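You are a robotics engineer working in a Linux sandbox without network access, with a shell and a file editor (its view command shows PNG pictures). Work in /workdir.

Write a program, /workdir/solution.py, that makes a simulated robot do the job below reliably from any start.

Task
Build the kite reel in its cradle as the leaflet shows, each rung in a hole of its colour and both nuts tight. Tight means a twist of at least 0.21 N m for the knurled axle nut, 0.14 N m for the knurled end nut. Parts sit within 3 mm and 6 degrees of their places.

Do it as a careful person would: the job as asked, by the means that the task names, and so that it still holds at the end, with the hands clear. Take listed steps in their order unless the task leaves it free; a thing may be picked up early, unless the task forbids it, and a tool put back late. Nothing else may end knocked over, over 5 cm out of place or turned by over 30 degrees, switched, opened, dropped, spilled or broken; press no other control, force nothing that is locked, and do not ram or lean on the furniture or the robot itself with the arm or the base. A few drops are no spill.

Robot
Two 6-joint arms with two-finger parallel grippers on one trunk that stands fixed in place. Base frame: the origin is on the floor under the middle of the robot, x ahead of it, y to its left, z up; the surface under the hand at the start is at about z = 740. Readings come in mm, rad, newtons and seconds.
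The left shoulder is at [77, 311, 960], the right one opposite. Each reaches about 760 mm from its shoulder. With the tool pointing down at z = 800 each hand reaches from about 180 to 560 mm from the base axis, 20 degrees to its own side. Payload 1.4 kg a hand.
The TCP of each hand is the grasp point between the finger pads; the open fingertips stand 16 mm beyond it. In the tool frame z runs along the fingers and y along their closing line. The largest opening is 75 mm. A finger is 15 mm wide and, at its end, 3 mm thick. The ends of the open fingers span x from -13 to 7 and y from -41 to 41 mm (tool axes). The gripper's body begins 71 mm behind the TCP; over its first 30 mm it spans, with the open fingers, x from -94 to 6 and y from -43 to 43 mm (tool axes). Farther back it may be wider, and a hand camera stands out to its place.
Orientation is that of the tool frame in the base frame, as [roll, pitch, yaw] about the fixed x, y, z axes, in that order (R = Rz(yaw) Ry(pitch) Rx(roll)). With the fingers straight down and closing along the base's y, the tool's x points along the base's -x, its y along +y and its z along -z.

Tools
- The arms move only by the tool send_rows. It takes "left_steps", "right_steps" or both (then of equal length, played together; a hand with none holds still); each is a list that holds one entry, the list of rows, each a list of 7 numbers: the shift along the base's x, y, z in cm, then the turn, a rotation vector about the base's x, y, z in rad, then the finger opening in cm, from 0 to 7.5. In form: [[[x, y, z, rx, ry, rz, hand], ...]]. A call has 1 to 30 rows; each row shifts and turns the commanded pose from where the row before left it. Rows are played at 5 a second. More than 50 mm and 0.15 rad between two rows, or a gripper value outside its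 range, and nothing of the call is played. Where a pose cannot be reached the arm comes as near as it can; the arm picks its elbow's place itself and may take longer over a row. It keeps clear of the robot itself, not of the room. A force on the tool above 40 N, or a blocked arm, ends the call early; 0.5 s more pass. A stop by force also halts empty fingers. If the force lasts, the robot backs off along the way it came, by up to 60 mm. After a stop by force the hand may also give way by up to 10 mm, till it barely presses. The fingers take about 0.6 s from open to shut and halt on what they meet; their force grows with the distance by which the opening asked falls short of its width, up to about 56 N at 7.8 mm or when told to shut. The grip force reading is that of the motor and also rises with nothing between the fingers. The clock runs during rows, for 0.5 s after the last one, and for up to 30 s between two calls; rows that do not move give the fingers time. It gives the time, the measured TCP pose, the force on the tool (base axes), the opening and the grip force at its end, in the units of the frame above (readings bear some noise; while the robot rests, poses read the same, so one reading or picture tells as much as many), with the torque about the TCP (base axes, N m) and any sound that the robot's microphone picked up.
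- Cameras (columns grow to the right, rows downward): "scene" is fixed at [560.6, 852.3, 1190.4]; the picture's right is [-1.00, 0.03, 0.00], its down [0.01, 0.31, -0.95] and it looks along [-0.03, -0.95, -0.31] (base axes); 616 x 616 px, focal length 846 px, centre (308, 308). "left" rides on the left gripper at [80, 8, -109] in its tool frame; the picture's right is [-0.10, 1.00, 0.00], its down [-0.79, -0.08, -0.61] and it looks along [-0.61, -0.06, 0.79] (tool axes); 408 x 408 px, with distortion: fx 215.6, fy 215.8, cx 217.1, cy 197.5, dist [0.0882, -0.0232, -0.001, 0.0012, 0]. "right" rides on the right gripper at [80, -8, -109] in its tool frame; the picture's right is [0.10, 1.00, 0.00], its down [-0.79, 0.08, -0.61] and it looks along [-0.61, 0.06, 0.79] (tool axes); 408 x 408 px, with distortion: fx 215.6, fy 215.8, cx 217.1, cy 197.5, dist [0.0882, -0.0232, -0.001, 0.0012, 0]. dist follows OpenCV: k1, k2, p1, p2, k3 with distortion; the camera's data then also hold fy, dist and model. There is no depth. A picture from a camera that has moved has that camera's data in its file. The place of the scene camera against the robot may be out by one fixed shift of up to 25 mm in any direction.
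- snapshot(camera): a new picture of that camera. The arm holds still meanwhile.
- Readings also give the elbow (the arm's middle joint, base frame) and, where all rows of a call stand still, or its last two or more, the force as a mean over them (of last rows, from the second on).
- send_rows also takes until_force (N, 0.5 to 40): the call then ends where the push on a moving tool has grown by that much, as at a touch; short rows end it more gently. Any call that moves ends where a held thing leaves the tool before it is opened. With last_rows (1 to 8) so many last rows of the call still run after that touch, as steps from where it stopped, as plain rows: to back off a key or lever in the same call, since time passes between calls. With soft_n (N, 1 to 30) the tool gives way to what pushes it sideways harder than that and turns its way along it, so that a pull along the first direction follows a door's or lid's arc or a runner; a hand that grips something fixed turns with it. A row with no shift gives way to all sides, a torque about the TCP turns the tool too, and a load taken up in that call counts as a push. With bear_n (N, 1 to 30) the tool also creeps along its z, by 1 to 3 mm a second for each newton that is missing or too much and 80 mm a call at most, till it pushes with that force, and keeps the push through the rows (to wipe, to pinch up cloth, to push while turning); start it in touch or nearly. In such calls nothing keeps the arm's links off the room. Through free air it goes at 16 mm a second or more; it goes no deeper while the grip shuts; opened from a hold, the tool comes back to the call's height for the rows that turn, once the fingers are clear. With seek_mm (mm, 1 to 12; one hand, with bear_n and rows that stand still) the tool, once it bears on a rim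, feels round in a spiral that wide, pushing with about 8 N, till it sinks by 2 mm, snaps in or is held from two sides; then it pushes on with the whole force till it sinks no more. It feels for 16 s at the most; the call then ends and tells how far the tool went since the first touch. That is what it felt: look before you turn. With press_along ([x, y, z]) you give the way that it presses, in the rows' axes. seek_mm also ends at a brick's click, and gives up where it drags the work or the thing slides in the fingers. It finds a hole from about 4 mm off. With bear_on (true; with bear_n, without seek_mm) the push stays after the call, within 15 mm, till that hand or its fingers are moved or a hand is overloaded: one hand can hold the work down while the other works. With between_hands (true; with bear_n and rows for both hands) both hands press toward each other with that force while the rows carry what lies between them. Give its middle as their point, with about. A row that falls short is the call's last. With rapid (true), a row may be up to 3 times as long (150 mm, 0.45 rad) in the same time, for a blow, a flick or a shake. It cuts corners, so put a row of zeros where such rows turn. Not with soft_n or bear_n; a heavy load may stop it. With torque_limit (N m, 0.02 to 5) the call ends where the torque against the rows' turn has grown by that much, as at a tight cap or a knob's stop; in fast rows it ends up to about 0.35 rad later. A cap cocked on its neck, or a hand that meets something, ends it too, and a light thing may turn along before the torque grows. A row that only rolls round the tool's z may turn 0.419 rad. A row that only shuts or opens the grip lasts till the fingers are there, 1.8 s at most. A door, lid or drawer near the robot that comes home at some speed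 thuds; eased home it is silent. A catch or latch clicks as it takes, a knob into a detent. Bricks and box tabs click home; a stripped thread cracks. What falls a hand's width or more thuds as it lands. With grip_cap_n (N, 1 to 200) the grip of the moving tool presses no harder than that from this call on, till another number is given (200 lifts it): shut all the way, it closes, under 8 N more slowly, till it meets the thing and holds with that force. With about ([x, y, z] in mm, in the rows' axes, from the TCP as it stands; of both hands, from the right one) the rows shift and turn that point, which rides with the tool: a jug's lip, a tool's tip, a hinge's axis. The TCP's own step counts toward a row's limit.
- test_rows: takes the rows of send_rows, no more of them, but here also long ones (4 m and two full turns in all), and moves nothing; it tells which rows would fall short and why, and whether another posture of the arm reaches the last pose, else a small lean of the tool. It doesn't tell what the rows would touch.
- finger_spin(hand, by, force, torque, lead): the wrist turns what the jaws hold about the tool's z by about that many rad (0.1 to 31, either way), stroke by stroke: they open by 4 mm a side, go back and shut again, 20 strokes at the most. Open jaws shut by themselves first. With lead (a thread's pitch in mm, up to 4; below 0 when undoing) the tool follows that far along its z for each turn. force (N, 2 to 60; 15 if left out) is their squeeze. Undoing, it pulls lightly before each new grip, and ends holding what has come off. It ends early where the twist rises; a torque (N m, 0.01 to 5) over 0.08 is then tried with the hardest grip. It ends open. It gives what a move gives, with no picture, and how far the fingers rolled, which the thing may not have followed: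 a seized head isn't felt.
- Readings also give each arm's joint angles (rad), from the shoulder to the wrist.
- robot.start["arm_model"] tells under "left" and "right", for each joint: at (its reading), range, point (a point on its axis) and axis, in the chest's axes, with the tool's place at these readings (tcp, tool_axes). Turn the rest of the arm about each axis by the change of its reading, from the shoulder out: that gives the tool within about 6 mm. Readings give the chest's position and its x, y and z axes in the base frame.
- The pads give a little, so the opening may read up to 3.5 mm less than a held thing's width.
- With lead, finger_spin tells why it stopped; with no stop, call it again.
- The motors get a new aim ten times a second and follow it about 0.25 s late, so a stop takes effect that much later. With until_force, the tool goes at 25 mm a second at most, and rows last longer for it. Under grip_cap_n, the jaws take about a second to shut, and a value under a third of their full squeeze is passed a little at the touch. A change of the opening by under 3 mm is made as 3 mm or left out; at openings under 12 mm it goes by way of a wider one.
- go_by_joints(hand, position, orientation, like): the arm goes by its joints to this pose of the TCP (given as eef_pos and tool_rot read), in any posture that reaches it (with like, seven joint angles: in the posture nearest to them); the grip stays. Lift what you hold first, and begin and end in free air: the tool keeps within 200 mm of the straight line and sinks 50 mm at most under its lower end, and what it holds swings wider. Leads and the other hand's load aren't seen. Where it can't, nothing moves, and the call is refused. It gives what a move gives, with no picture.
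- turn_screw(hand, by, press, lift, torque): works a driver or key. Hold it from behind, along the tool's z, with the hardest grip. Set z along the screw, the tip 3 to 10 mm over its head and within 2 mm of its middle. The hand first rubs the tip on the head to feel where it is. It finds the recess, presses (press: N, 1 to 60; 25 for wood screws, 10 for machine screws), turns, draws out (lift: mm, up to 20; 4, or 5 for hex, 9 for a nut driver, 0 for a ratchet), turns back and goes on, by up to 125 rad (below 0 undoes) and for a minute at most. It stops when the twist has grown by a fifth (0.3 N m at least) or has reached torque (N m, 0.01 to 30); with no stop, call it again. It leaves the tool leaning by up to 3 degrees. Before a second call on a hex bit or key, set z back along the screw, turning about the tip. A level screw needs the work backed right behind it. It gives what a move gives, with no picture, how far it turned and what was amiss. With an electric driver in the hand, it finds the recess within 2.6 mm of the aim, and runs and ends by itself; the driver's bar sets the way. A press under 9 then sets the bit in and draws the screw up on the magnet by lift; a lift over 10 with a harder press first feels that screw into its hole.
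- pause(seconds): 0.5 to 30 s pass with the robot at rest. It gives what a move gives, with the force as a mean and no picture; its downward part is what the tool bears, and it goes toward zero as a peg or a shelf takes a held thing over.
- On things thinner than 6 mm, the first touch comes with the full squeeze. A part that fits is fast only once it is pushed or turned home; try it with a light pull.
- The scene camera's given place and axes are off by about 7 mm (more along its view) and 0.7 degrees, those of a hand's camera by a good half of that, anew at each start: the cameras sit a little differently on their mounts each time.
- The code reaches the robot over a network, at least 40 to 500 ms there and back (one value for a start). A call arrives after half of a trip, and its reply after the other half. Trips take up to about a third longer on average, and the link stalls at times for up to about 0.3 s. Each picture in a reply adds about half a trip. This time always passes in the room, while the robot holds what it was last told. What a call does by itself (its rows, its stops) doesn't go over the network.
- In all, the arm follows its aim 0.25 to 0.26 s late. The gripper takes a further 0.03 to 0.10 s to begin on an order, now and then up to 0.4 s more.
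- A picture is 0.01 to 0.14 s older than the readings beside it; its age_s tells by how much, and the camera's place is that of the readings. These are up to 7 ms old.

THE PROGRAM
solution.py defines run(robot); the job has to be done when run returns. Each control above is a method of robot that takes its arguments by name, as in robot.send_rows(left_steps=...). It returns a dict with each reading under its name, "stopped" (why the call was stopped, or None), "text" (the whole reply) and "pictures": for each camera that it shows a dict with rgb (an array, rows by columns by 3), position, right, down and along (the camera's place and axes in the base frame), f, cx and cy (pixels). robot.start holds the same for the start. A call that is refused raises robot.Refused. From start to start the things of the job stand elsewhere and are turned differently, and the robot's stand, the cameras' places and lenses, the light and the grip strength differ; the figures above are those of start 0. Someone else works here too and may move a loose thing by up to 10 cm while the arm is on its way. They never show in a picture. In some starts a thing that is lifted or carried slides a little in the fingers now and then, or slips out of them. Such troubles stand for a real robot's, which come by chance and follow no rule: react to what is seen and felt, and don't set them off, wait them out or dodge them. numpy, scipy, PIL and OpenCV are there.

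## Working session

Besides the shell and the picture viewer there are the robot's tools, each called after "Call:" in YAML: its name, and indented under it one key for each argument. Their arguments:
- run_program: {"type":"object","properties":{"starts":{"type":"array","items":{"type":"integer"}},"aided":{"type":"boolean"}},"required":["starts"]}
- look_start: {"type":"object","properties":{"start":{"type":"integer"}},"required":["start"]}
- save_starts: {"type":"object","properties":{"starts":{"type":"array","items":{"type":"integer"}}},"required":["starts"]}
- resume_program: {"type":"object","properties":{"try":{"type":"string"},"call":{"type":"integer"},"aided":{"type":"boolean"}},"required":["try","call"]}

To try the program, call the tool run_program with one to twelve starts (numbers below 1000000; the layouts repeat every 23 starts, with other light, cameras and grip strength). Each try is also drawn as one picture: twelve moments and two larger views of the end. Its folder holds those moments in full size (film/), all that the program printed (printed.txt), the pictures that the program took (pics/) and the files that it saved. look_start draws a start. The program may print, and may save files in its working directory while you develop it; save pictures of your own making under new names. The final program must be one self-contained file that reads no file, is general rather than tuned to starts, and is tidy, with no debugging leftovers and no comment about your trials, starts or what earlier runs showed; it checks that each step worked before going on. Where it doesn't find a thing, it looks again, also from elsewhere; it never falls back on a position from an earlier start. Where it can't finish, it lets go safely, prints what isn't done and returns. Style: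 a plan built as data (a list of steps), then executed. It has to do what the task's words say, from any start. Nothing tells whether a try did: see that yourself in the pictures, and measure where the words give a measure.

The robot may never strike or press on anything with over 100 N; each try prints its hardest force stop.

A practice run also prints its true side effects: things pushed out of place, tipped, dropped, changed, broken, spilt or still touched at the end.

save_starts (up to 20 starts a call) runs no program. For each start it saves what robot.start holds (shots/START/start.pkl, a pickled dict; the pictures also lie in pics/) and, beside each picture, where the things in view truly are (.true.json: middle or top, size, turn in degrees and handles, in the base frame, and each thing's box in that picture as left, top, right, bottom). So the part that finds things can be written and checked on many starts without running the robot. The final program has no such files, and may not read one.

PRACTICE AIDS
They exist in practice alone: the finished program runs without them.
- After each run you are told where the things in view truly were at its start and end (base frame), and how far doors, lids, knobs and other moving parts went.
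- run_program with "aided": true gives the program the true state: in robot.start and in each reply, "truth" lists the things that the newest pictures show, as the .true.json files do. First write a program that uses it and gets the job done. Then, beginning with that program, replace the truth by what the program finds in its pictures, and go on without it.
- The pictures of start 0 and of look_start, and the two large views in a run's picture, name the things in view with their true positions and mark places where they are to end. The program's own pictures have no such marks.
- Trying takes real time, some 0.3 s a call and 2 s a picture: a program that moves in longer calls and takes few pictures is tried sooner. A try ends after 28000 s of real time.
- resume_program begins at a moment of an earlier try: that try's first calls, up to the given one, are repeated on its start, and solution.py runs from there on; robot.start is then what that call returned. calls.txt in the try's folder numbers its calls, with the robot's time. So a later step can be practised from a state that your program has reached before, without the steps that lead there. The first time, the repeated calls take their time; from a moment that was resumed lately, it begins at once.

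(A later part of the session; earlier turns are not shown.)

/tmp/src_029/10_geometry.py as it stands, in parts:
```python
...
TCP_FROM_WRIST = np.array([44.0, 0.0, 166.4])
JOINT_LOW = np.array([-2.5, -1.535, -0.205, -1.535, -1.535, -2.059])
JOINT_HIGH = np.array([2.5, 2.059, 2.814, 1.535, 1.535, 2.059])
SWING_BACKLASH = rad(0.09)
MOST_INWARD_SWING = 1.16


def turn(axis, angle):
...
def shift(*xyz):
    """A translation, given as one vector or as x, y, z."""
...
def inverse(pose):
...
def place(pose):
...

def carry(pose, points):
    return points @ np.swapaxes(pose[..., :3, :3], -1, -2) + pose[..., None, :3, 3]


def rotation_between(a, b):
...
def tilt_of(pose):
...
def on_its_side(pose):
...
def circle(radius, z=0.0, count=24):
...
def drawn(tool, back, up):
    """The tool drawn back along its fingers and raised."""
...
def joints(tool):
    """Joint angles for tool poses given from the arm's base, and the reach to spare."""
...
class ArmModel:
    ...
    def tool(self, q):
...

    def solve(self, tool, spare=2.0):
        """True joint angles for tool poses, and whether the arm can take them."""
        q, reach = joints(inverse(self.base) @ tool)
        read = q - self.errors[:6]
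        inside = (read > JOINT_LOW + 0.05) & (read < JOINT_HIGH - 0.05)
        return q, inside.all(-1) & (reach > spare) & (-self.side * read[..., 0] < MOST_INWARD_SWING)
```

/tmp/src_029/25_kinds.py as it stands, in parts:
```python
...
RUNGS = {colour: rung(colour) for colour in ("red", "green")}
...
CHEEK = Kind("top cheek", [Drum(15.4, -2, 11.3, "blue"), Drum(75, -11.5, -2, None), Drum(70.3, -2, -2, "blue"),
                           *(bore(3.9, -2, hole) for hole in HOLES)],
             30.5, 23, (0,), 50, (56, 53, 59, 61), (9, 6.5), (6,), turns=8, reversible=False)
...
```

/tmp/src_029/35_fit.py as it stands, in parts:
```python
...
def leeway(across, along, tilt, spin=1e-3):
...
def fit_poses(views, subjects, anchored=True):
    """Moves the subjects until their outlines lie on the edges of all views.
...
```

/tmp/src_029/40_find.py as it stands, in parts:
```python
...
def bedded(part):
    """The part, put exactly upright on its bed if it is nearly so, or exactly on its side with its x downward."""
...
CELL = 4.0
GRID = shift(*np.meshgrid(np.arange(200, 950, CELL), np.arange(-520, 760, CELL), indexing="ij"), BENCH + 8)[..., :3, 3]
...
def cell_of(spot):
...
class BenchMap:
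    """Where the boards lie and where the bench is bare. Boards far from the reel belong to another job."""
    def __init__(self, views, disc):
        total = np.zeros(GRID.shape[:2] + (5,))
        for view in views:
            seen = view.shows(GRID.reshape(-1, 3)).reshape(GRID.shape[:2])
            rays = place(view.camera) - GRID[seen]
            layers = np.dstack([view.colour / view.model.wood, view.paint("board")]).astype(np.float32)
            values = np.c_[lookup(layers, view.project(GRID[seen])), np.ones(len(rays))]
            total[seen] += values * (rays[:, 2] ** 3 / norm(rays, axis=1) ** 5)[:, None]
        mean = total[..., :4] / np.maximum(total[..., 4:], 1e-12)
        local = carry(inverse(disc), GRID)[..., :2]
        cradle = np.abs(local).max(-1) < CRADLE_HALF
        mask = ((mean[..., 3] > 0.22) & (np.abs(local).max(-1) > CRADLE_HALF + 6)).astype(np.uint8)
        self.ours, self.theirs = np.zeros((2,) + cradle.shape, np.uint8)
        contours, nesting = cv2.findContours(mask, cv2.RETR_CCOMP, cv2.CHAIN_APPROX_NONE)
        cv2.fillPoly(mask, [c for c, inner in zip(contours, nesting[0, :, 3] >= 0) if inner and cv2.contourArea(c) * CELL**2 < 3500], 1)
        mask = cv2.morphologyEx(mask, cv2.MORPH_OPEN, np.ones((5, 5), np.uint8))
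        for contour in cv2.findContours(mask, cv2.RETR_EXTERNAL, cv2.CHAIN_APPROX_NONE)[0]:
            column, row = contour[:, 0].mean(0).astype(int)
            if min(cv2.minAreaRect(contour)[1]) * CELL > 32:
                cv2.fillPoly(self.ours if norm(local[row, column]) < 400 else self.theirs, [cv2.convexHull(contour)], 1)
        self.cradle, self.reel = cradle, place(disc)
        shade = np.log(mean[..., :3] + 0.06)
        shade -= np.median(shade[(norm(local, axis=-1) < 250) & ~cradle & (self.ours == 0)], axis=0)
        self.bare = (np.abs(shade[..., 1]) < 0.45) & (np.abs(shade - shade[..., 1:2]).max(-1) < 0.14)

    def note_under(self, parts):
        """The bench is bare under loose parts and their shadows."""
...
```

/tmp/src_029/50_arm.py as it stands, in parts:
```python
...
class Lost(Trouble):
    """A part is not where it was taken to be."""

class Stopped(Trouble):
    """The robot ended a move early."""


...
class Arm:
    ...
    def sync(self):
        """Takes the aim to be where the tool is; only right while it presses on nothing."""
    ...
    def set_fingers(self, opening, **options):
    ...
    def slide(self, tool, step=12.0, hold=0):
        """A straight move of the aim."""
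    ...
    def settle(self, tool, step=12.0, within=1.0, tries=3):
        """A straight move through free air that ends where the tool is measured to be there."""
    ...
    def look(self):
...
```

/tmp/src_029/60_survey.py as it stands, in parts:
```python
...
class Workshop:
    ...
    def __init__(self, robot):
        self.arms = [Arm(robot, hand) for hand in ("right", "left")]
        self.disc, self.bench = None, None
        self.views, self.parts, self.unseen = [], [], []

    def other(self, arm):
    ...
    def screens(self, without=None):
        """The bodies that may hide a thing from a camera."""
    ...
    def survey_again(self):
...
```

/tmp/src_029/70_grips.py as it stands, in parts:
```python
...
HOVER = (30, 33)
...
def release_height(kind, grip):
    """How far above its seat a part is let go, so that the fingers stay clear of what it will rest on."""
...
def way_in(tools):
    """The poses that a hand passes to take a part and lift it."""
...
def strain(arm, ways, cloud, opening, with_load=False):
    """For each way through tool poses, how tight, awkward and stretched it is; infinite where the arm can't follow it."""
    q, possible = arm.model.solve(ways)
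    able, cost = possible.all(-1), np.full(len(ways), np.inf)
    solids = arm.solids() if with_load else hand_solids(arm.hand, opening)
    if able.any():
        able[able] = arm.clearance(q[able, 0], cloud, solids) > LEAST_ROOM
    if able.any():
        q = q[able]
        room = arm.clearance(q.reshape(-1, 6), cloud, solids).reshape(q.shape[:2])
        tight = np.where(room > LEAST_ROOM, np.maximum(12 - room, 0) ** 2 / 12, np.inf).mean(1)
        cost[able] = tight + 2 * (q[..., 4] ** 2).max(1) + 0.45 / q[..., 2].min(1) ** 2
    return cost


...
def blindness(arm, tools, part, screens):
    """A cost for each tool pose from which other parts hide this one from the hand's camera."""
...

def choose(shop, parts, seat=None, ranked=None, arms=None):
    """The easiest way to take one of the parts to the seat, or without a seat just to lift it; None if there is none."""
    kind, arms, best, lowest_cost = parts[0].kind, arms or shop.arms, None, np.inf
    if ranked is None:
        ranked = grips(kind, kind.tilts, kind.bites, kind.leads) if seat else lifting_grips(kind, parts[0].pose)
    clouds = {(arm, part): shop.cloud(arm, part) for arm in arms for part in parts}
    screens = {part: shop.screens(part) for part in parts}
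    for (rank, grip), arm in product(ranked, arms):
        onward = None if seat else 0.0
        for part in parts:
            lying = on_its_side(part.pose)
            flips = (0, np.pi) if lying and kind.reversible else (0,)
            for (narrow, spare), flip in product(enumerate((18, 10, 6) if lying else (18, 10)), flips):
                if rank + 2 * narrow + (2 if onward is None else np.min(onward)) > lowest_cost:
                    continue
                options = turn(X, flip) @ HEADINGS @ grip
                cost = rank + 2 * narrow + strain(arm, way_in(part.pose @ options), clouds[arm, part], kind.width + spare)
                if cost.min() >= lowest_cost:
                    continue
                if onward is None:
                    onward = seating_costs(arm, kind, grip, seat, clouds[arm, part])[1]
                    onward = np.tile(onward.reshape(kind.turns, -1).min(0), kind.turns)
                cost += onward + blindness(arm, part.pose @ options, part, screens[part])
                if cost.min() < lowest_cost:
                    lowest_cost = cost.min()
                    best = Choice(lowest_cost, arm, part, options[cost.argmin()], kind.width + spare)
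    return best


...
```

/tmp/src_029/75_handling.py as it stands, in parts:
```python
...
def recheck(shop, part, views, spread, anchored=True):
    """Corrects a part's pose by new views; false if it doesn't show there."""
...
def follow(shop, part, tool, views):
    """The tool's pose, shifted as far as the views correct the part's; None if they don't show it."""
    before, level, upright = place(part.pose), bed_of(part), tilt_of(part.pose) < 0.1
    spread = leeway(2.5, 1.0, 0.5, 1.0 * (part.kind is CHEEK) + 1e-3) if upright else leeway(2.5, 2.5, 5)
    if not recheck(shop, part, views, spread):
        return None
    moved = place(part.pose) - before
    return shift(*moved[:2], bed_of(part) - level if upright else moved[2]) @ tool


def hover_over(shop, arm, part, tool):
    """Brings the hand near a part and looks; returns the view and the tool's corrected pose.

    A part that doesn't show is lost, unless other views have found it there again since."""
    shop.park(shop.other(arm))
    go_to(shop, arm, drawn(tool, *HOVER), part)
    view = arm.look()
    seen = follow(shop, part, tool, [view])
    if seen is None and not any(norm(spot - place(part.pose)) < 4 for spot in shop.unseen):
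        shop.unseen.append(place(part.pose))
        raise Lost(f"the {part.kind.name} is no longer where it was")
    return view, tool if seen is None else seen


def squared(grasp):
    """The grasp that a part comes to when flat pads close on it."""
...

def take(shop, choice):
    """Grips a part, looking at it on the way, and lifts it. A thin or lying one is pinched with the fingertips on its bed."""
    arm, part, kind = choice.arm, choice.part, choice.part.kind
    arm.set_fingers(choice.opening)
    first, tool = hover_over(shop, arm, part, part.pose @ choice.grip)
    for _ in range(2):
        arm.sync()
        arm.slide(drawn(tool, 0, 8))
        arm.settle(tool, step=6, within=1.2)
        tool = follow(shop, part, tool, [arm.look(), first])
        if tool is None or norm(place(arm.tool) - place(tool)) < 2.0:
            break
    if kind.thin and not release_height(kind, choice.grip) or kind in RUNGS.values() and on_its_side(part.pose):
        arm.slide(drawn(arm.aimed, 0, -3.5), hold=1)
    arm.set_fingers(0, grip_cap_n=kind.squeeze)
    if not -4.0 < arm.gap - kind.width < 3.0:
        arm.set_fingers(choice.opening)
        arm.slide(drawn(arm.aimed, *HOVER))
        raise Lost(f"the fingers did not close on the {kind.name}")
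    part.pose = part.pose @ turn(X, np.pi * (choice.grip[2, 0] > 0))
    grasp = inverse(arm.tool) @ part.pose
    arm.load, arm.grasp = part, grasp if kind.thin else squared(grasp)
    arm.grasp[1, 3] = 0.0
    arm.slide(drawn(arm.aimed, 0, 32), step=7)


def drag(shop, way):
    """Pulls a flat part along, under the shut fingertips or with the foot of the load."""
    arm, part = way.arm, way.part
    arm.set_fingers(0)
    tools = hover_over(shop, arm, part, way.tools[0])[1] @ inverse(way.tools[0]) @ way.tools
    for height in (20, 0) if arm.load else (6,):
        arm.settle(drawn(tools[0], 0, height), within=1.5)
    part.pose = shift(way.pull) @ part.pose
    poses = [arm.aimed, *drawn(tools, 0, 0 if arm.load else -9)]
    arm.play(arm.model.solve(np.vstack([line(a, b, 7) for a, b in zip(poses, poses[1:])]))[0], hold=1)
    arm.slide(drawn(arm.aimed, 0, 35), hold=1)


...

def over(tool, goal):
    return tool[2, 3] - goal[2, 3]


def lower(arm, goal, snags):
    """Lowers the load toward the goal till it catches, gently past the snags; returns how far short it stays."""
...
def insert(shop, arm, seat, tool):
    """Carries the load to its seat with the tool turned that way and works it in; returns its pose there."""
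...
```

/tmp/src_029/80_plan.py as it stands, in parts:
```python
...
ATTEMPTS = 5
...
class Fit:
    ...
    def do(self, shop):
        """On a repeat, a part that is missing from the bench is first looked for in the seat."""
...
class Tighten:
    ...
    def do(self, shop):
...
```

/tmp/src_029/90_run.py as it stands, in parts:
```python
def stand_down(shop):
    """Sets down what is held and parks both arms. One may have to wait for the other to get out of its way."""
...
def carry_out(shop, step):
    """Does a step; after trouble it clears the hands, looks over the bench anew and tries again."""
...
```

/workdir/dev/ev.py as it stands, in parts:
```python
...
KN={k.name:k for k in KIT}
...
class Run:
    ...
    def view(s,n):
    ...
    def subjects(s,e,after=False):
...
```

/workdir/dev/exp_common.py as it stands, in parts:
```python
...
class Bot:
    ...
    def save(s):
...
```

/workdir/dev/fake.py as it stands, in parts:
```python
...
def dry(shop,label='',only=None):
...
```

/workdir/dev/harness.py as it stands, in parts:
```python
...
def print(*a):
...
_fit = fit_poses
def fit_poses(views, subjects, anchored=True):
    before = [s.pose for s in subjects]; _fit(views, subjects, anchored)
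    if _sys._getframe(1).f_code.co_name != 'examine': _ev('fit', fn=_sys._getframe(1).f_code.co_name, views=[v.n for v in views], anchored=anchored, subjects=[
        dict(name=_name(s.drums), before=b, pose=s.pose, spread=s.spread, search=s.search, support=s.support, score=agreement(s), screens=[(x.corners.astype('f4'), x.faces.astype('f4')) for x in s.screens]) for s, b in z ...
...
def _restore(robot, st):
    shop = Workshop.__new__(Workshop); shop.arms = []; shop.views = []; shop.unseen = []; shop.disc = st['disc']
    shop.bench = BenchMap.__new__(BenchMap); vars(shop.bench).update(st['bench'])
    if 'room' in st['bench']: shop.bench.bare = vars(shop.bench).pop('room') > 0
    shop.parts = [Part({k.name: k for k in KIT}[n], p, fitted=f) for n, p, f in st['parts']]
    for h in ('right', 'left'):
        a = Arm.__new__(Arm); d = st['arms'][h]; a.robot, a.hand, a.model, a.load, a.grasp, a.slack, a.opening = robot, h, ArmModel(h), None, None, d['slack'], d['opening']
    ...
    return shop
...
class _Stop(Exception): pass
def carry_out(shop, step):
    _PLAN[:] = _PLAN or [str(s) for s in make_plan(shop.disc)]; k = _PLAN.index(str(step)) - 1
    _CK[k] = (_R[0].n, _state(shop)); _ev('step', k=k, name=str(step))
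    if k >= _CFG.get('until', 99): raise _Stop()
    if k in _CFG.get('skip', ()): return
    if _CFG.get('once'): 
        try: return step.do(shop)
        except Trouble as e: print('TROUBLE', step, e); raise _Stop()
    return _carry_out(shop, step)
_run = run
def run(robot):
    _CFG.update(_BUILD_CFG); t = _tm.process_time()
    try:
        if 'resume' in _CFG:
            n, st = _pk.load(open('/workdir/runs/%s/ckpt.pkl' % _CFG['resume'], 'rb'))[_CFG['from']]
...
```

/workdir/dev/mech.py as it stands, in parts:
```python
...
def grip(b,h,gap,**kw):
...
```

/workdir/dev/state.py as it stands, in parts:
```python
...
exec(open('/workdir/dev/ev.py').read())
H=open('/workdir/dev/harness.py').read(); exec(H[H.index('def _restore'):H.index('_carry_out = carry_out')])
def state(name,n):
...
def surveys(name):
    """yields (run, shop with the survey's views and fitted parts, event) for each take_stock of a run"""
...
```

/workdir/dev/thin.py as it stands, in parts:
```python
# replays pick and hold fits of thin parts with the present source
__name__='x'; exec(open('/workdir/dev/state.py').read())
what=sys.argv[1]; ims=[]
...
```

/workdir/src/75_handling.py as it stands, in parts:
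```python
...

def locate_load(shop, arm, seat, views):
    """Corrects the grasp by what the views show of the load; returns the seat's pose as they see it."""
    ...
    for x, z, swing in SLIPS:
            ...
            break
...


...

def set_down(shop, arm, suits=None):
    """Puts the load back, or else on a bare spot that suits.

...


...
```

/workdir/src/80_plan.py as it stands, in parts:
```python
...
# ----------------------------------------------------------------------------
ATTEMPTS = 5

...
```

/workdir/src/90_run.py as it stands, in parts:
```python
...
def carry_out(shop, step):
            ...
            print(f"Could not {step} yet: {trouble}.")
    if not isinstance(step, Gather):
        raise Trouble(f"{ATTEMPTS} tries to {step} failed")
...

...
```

View /tmp/m.png

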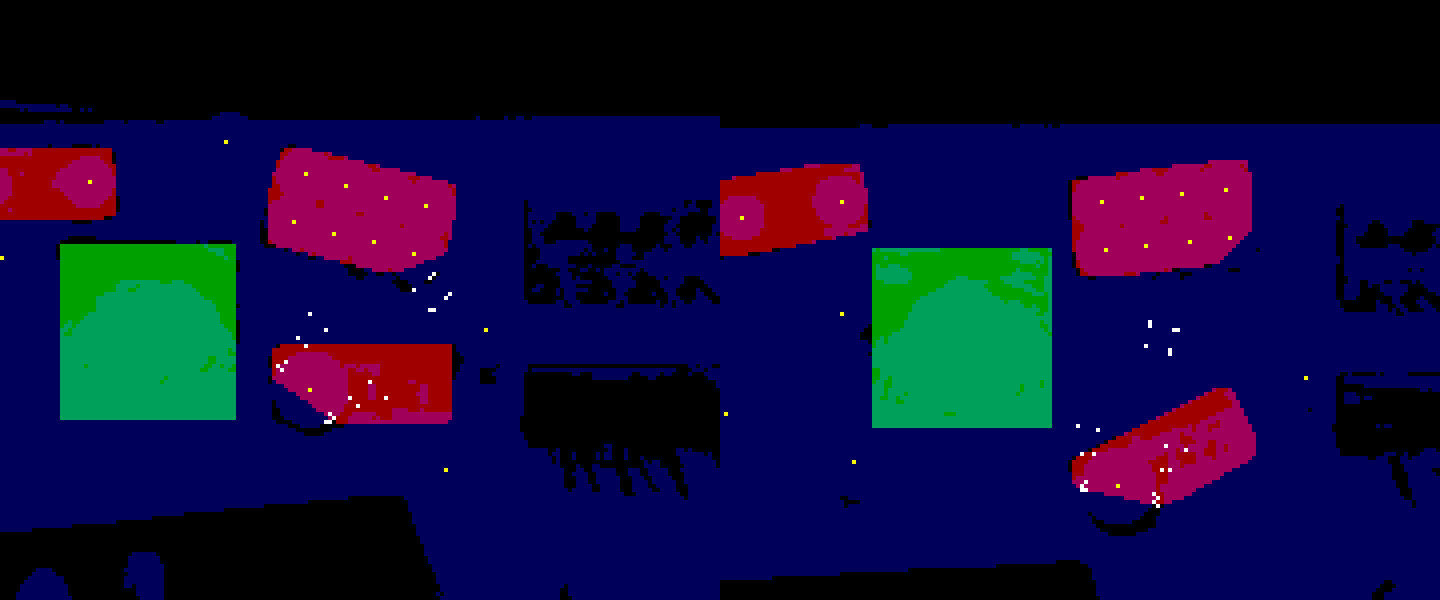

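```bash
cd /workdir; cat > /tmp/a14.py <<'EOF'
import sys; exec(open('/workdir/dev/state.py').read())
import collections; D=collections.defaultdict(list)
for d in sorted(glob.glob('/workdir/runs/029*/ev.pkl'))[int(sys.argv[1])::2]:
    r=Run(d.split('/')[-2])
    for i,e in enumerate(r.ev):
        if e['what']=='take':
            h=e['hand']; k=KN[e['name']]; n=e['n']
            fits=[x for x in r.ev[:i] if x['what']=='fit' and x['n']>e['n0']]
            L=next((x for x in r.ev[i:] if x['what'] in('take','set_down') and x is not e or x['what']=='fit' and x['fn']=='locate_load'),None)
            if not L or L['what']!='fit' or len(fits)<2 or tilt_of(fits[0]['subjects'][0]['before'])>0.1: continue
            u=L['subjects'][0]
            if u['score']<0.45: continue
            g=inverse(u['pose'])@r.tool(L['views'][0],h); true=r.tool(n-1,h)[2,3]-g[2,3]   # z of the part by the in-hand fit
            row=[fits[0]['subjects'][0]['before'][2,3]-true]
            for along in (1.0,2.0,3.0):
                pose=fits[0]['subjects'][0]['before']
                for x in fits[:2]:
                    S=r.subjects(x); S[0].pose=pose; S[0].spread=leeway(2.5,along,0.5,1.0*(k is CHEEK)+1e-3); fit_poses([r.view(m) for m in x['views']],S); pose=S[0].pose
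                row.append(pose[2,3]-true)
            D[k.name[-4:]].append(row)
for k,v in D.items(): v=np.array(v); print(k,len(v),'mean',v.mean(0),'sd',v.std(0),'max',np.abs(v).max(0))
EOF
python /tmp/a14.py 0 > /tmp/o1 & python /tmp/a14.py 1; wait; cat /tmp/o1
```

```text
tube 6 mean [ 1.2 -0.3 -0.5 -0.5] sd [3.5 0.8 0.7 0.7] max [5.4 1.7 1.7 1.7]
rung 40 mean [-0.8 -0.3 -0.3 -0.3] sd [1.2 0.6 0.6 0.6] max [3.4 1.8 1.9 1.8]
sher 9 mean [1.  0.3 0.3 0.2] sd [1.1 0.4 0.5 0.6] max [2.4 0.9 1.1 1.2]
 nut 9 mean [ 0.6 -0.5 -0.5 -0.4] sd [1.6 0.7 0.7 0.9] max [3.  1.6 1.7 1.7]
heek 4 mean [3.  0.1 0.1 0.1] sd [1.3 0.4 0.4 0.4] max [4.2 0.6 0.6 0.6]
eeve 4 mean [ 2.4 -0.2 -0.2 -0.3] sd [1.9 1.8 1.8 1.8] max [5.  3.1 3.1 3.1]
tube 6 mean [ 1.3 -0.3 -0.3 -0.3] sd [1.6 0.6 0.6 0.6] max [3.7 1.2 1.2 1.2]
rung 47 mean [-0.5 -0.2 -0.2 -0.2] sd [2.1 0.7 0.6 0.6] max [5.9 2.3 2.3 2.3]
heek 3 mean [ 3.4 -0.1 -0.1 -0.1] sd [0.9 0.5 0.5 0.5] max [4.3 0.8 0.8 0.8]
sher 11 mean [-0.4  0.3  0.3  0.3] sd [1.5 0.7 0.7 0.7] max [3.3 1.5 1.5 1.5]
 nut 11 mean [ 0.6  0.  -0.  -0. ] sd [1.7 1.4 1.5 1.5] max [3.5 2.9 3.  3. ]
uard 2 mean [6.9 2.6 2.6 2.6] sd [1.4 0.9 0.9 0.9] max [8.3 3.6 3.6 3.5]
eeve 6 mean [ 2.4 -0.3 -0.3 -0.4] sd [1.4 0.6 0.6 0.6] max [4.4 1.4 1.4 1.4]
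```

```bash
cd /workdir; cat > /tmp/e2.py <<'EOF'
import sys; sys.path.insert(0,'tools'); from ed import *
sub('src/10_geometry.py','\nMOST_INWARD_SWING = 1.16','')
sub('src/10_geometry.py','JOINT_LOW = np.array([-2.5,','# Joint ranges, with the swing counted outward. Inward it ends where the arm would meet the trunk.\nJOINT_LOW = np.array([-1.21,')
cut('src/10_geometry.py','    def solve(self, tool, spare=2.0):',None,'''    def to_limits(self, q):
        """How far the joint that is nearest to the end of its range is from it."""
        read = (q - self.errors[:6]) * [self.side, 1, 1, 1, 1, 1]
        return np.minimum(read - JOINT_LOW, JOINT_HIGH - read).min(-1)

    def solve(self, tool, spare=2.0):
        """True joint angles for tool poses, and whether the arm can take them with that much reach to spare."""
        q, reach = joints(inverse(self.base) @ tool)
        return q, (self.to_limits(q) > 0.03 + 0.01 * spare) & (reach > spare)
''') if 0 else None
s=open('src/10_geometry.py').read(); s=s[:s.index('    def solve(self, tool, spare=2.0):')]+'''    def to_limits(self, q):
        """How far the joint that is nearest to the end of its range is from it."""
        read = (q - self.errors[:6]) * [self.side, 1, 1, 1, 1, 1]
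        return np.minimum(read - JOINT_LOW, JOINT_HIGH - read).min(-1)

    def solve(self, tool, spare=2.0):
        """True joint angles for tool poses, and whether the arm can take them with that much reach to spare."""
        q, reach = joints(inverse(self.base) @ tool)
        return q, (self.to_limits(q) > 0.03 + 0.01 * spare) & (reach > spare)
'''; open('src/10_geometry.py','w').write(s)
sub('src/70_grips.py','''        cost[able] = tight + 2 * (q[..., 4] ** 2).max(1) + 0.45 / q[..., 2].min(1) ** 2
''','''        awkward = 2 * (q[..., 4] ** 2).max(1) + 40 * np.maximum(0.15 - arm.model.to_limits(q).min(1), 0)
        cost[able] = tight + awkward + 0.45 / q[..., 2].min(1) ** 2
''')
sub('src/70_grips.py','''def choose(shop, parts,''','''def repeats(shop, tools):
    """How often grips much like these have been tried before."""
    return sum((norm(place(tools) - place(tried), axis=-1) < 20) & (norm((tools - tried)[..., :3, :3], axis=(-2, -1)) < 0.37)
               for tried in shop.tried)


def choose(shop, parts,''')
sub('src/70_grips.py','''                cost += onward + blindness(arm, part.pose @ options, part, screens[part])
''','''                cost += onward + blindness(arm, part.pose @ options, part, screens[part]) + 10 * repeats(shop, part.pose @ options)
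''')
sub('src/60_survey.py','self.views, self.parts, self.unseen = [], [], []','self.views, self.parts, self.unseen, self.tried = [], [], [], []')
sub('dev/harness.py','shop.unseen = [];','shop.unseen = []; shop.tried = [];')
sub('src/50_arm.py','''class Stopped(Trouble):''','''class Unhandy(Trouble):
    """A part lies a little otherwise than was thought, so that the chosen grip won't do."""


class Stopped(Trouble):''')
sub('src/40_find.py','''            if min(cv2.minAreaRect(contour)[1]) * CELL > 32:
                cv2.fillPoly(self.ours if norm(local[row, column]) < 400 else self.theirs, [cv2.convexHull(contour)], 1)
''','''            box, hull = cv2.minAreaRect(contour), cv2.convexHull(contour)
            outline = cv2.boxPoints(box).round().astype(np.int32) if np.prod(box[1]) < 1.25 * cv2.contourArea(hull) else hull
            if min(box[1]) * CELL > 32:
                cv2.fillPoly(self.ours if norm(local[row, column]) < 400 else self.theirs, [outline], 1)
''')
cut('src/75_handling.py','    before, level, upright = place(part.pose)','def hover_over','''    before, upright = place(part.pose), tilt_of(part.pose) < 0.1
    spread = leeway(2.5, 2.0, 0.5, 1.0 * (part.kind is CHEEK) + 1e-3) if upright else leeway(2.5, 2.5, 5)
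    if not recheck(shop, part, views, spread):
        return None
    return shift(place(part.pose) - before) @ tool


''')
cut('src/75_handling.py','def take(shop, choice):','def drag(shop, way):','''def close_on(shop, choice, first, tool, fussy):
    """Brings the fingers from above round a part, looking again, and shuts them. A thin or lying part is pinched on its bed."""
    arm, part, kind = choice.arm, choice.part, choice.part.kind
    for _ in range(3):
        reached = arm.model.solve(way_in(tool), spare=1.0)[1].all()
        if fussy and (not reached or norm(rotation_between(tool, part.pose @ choice.grip)) > rad(9)):
            raise Unhandy(f"the grip does not suit the {kind.name} as it lies")
        arm.sync()
        arm.slide(drawn(tool, 0, 8))
        arm.settle(tool, step=6, within=1.2)
        seen = follow(shop, part, tool, [arm.look(), first])
        tool = tool if seen is None else seen
        if seen is None or norm((place(arm.tool) - place(tool)) * [1, 1, 0.7]) < 2.0:
            break
    if kind.thin and not release_height(kind, choice.grip) or kind in RUNGS.values() and on_its_side(part.pose):
        arm.slide(drawn(arm.aimed, 0, -3.5), hold=1)
    arm.set_fingers(0, grip_cap_n=kind.squeeze)
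    if not -4.0 < arm.gap - kind.width < 3.0:
        raise Lost(f"the fingers did not close on the {kind.name}")
    if fussy and over(arm.tool, tool) > 3.5 + kind.height / 12:
        raise Unhandy(f"the fingers closed too high on the {kind.name}")


def take(shop, choice):
    """Grips a part and lifts it. A grip that turns out poor is given up, unless it is tried again for want of a better."""
    arm, part, planned = choice.arm, choice.part, choice.part.pose @ choice.grip
    arm.set_fingers(choice.opening)
    first, tool = hover_over(shop, arm, part, planned)
    shop.tried.append(planned)
    try:
        close_on(shop, choice, first, tool, fussy=repeats(shop, planned) == 1)
    except Trouble:
        bedded(part)
        arm.set_fingers(choice.opening)
        arm.slide(drawn(tool, *HOVER), hold=1)
        raise
    part.pose = part.pose @ turn(X, np.pi * (choice.grip[2, 0] > 0))
    grasp = inverse(arm.tool) @ part.pose
    arm.load, arm.grasp = part, grasp if part.kind.thin else squared(grasp)
    arm.grasp[1, 3] = 0.0
    arm.slide(drawn(arm.aimed, 0, 32), step=7)


''')
sub('src/75_handling.py','''def over(tool, goal):
    return tool[2, 3] - goal[2, 3]


''','')
sub('src/10_geometry.py','''def carry(pose, points):''','''def over(pose, other):
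    return pose[2, 3] - other[2, 3]


def carry(pose, points):''')
cut('src/90_run.py','def carry_out(shop, step):','    if not isinstance(step, Gather)','''def carry_out(shop, step):
    """Does a step; after trouble it clears the hands, looks over the bench anew where that may help and tries again."""
    in_doubt = False
    for attempt in range(ATTEMPTS):
        try:
            if attempt:
                stand_down(shop)
            if in_doubt:
                shop.survey_again()
            return step.do(shop)
        except Trouble as trouble:
            print(f"Could not {step} yet: {trouble}.")
            in_doubt = not isinstance(trouble, Unhandy)
''')
sub('src/80_plan.py','ATTEMPTS = 5','ATTEMPTS = 7')
EOF
python /tmp/e2.py; sh tools/build.sh harness; cat > /tmp/a15.py <<'EOF'
import sys; __file__='x'; exec(open('/workdir/dev/fake.py').read())
for name in sys.argv[2:]:
    r,shop,e=next(surveys(name)); shop.bench=BenchMap(shop.views,shop.disc); shop.bench.note_under(shop.parts)
    img=np.zeros(GRID.shape[:2]+(3,),np.uint8); img[...,0]=shop.bench.ours*160+shop.bench.theirs*80; img[...,1]=shop.bench.cradle*160; img[...,2]=shop.bench.bare*90
    for p in shop.parts: cv2.circle(img,tuple(int(x) for x in cell_of(place(p.pose))[::-1]),int(p.kind.radius/4),(255,255,0))
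    Image.fromarray(img[25:175,20:270]).resize((375,225),0).save('/tmp/map_%s.png'%name)
    if sys.argv[1]!='maps': dry(shop,name,eval(sys.argv[1]))
EOF
R=$(cd runs; ls -d 028*/ev.pkl 029*/ev.pkl | cut -d/ -f1); A=$(echo "$R" | sed -n '1~2p'); B=$(echo "$R" | sed -n '2~2p')
(SLIP=35 timeout 560 python /tmp/a15.py '[-1,0,1,9,10,11,13,14,15,16]' $A > /tmp/o1 2>&1 & SLIP=35 timeout 560 python /tmp/a15.py '[-1,0,1,9,10,11,13,14,15,16]' $B > /tmp/o2 2>&1; wait); cat /tmp/o1 /tmp/o2 | cut -c1-200; python -c "
from PIL import Image; import glob
I=[Image.open(f) for f in sorted(glob.glob('/tmp/map_02*.png'))]; S=Image.new('RGB',(1500,225*6))
for i,m in enumerate(I): S.paste(m,(375*(i%4),225*(i//4)))
S.save('/tmp/m.png')"
```

```text
2351 solution.py
028_start102 -1:0 0:29 1:19 9:28 10:24 11:25 13:22 14:22 15:19 16:17 total 459 s 205 calls 57 pics cpu 49
028_start106 -1:0 0:30 1:21 9:27 10:24 11:23 13:24 14:23 15:18 16:17 total 461 s 207 calls 57 pics cpu 56
   drag finger guard left [-110.    4.  -15.] [ 9. -0.  5.] None
   relay finger guard left [692. 176. 742.] [680. 188. 742.]
028_start112 -1:0 0:29 1:22 9:27 10:26 11:24 13:43 14:24 15:18 16:17 total 523 s 230 calls 60 pics cpu 97
028_start93 -1:0 0:29 1:21 9:27 10:24 11:23 13:23 14:22 15:19 16:17 total 460 s 205 calls 57 pics cpu 54
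   relay axle nut right [ 431. -331.  751.] [ 380. -328.  747.]
028_start98 -1:12 0:30 1:20 9:27 10:24 11:23 13:22 14:22 15:20 16:17 total 490 s 217 calls 59 pics cpu 45
029_start106 -1:0 0:30 1:19 9:28 10:24 11:23 13:24 14:23 15:18 16:17 total 460 s 206 calls 57 pics cpu 47
   drag axle nut right [-71. -18.   0.] [ 8. -5. 46.] ('red rung', array([24., 15.]), array([ 0.4,  1.5,  0.4, -0.2,  0.2,  0.3]))
   relay red rung right [425. 194. 782.] [416. -40. 747.]
029_start119 -1:20 0:30 1:21 9:27 10:25 11:24 13:23 14:22 15:19 16:18 total 519 s 229 calls 60 pics cpu 57
029_start123 -1:0 0:29 1:21 9:27 10:25 11:23 13:22 14:22 15:19 16:17 total 456 s 205 calls 57 pics cpu 37
029_start127 -1:0 0:30 1:20 9:28 10:24 11:23 13:23 14:23 15:19 16:18 total 458 s 208 calls 57 pics cpu 33
   drag axle nut right [-92. -36.   0.] [ 9.  5. 53.] ('rubber sleeve', array([22.,  2.]), array([ 0.3,  1.4,  0.5, -0.3,  0. ,  0. ]))
   relay rubber sleeve right [482.  80. 775.] [482.  80. 775.]
028_start103 -1:18 0:30 1:19 9:28 10:25 11:24 13:23 14:22 15:19 16:19 total 525 s 227 calls 60 pics cpu 54
   drag finger guard left [-134.   33.  -15.] [16. -3.  4.] None
   relay finger guard left [632.  80. 742.] [488. -28. 742.]
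028_start109 -1:0 0:30 1:20 9:27 10:24 11:!no arm can bring the axle nut to its place 13:43 14:23 15:18 16:17 total 470 s 202 calls 54 pics cpu 282
028_start92 -1:0 0:29 1:19 9:28 10:24 11:23 13:22 14:22 15:20 16:18 total 448 s 205 calls 57 pics cpu 44
   drag finger guard left [-95. -13. -15.] [15.  1.  5.] None
   relay finger guard left [656.  44. 742.] [488. -52. 742.]
   relay rubber sleeve right [ 748. -101.  775.] [ 632. -232.  775.]
028_start94 -1:30 0:31 1:20 9:27 10:24 11:23 13:23 14:22 15:18 16:17 total 545 s 235 calls 62 pics cpu 89
028_start99 -1:0 0:29 1:19 9:28 10:25 11:24 13:23 14:22 15:19 16:18 total 457 s 207 calls 57 pics cpu 32
```

View /tmp/m.png

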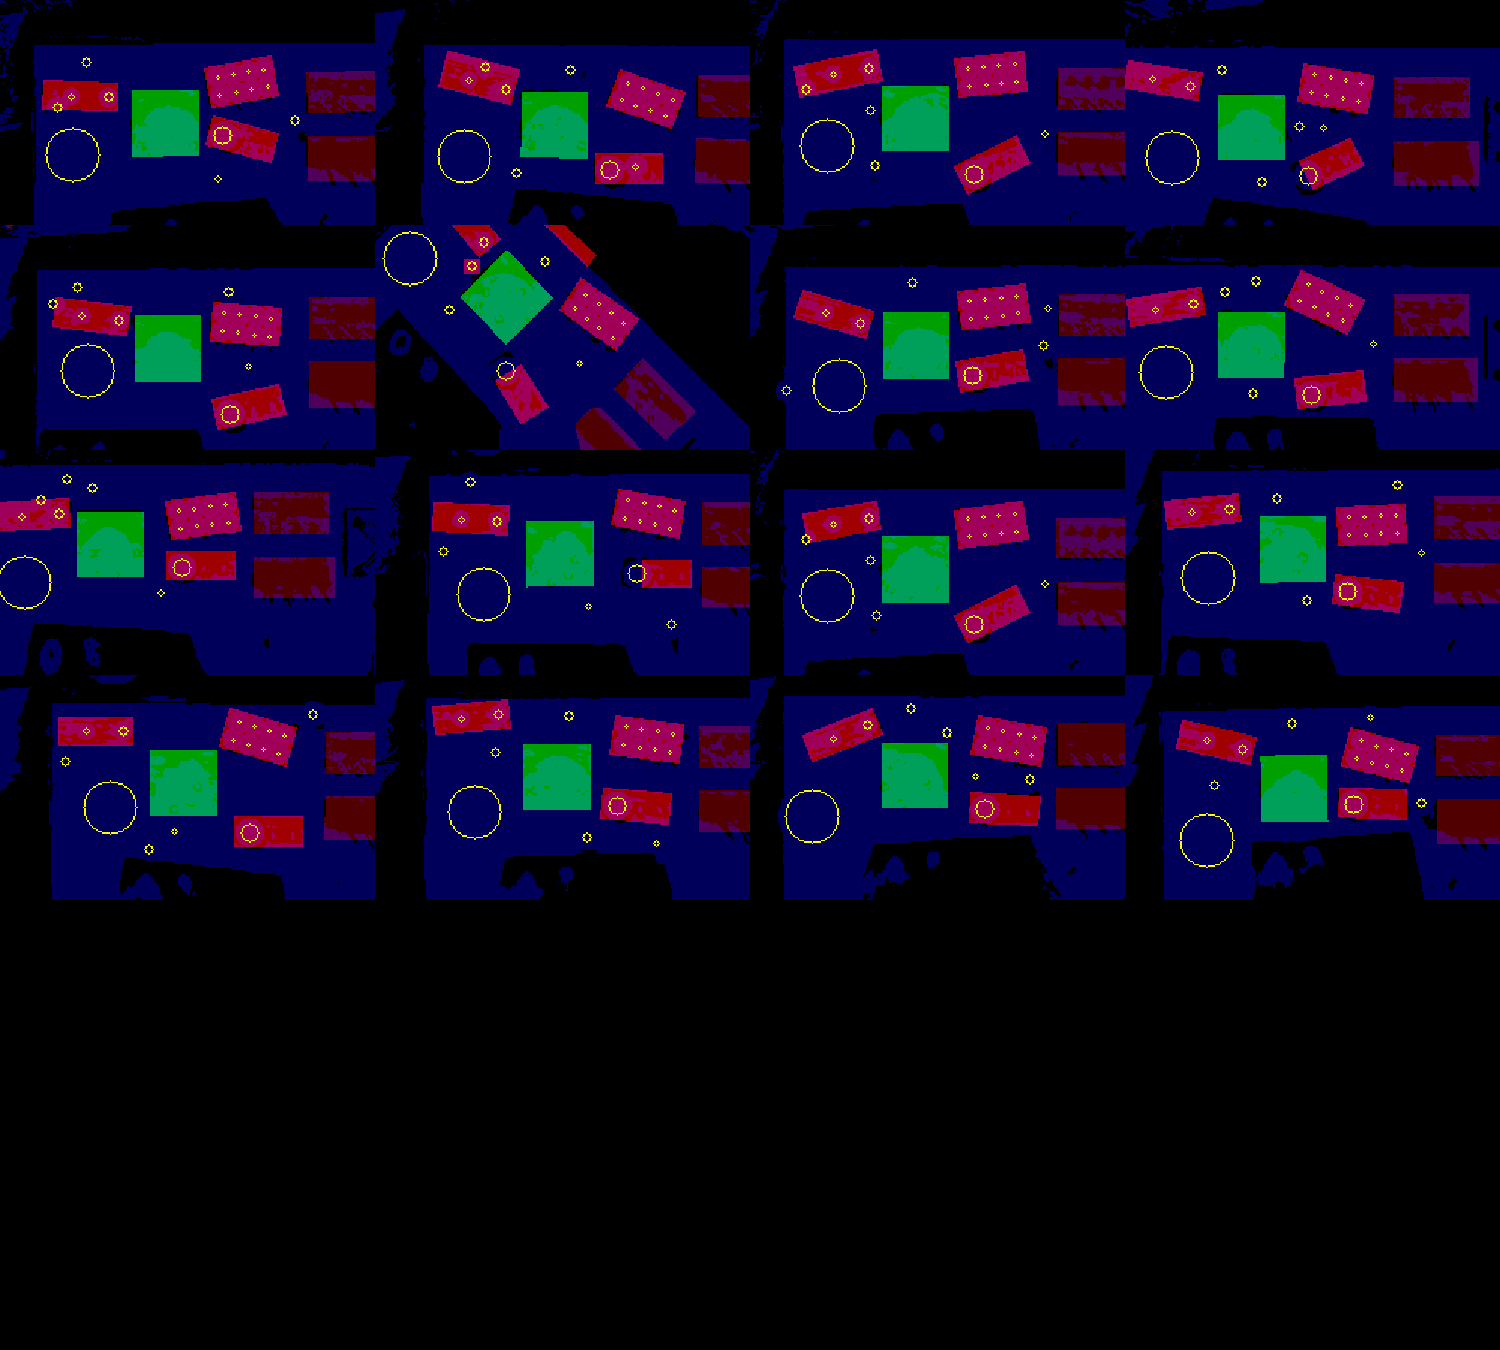

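```bash
cd /workdir && ls && wc -l src/* solution.py && cat tools/build.sh && ls -d */ | head -50
```

```text
dev
pics
runs
shots
solution.py
src
start0
tools
    17 src/00_head.py
   163 src/10_geometry.py
   135 src/20_solids.py
    67 src/25_kinds.py
   102 src/30_vision.py
   224 src/35_fit.py
   224 src/40_find.py
   270 src/50_arm.py
   200 src/60_survey.py
   247 src/70_grips.py
   434 src/75_handling.py
   117 src/80_plan.py
    48 src/90_run.py
  2351 solution.py
  4599 total
#!/bin/sh
cd /workdir; cat src/[0-9]*.py > solution.py
for f in "$@"; do cat dev/$f.py >> solution.py; done
[ $# -gt 0 ] && echo "_BUILD_CFG = $(cat dev/cfg.json)" >> solution.py
python -m pyflakes solution.py 2>/dev/null | grep -v 'imported but\|redefinition' ; python -c "compile(open('solution.py').read(),'s','exec')"; wc -l solution.py
dev/
pics/
runs/
shots/
src/
start0/
tools/
```

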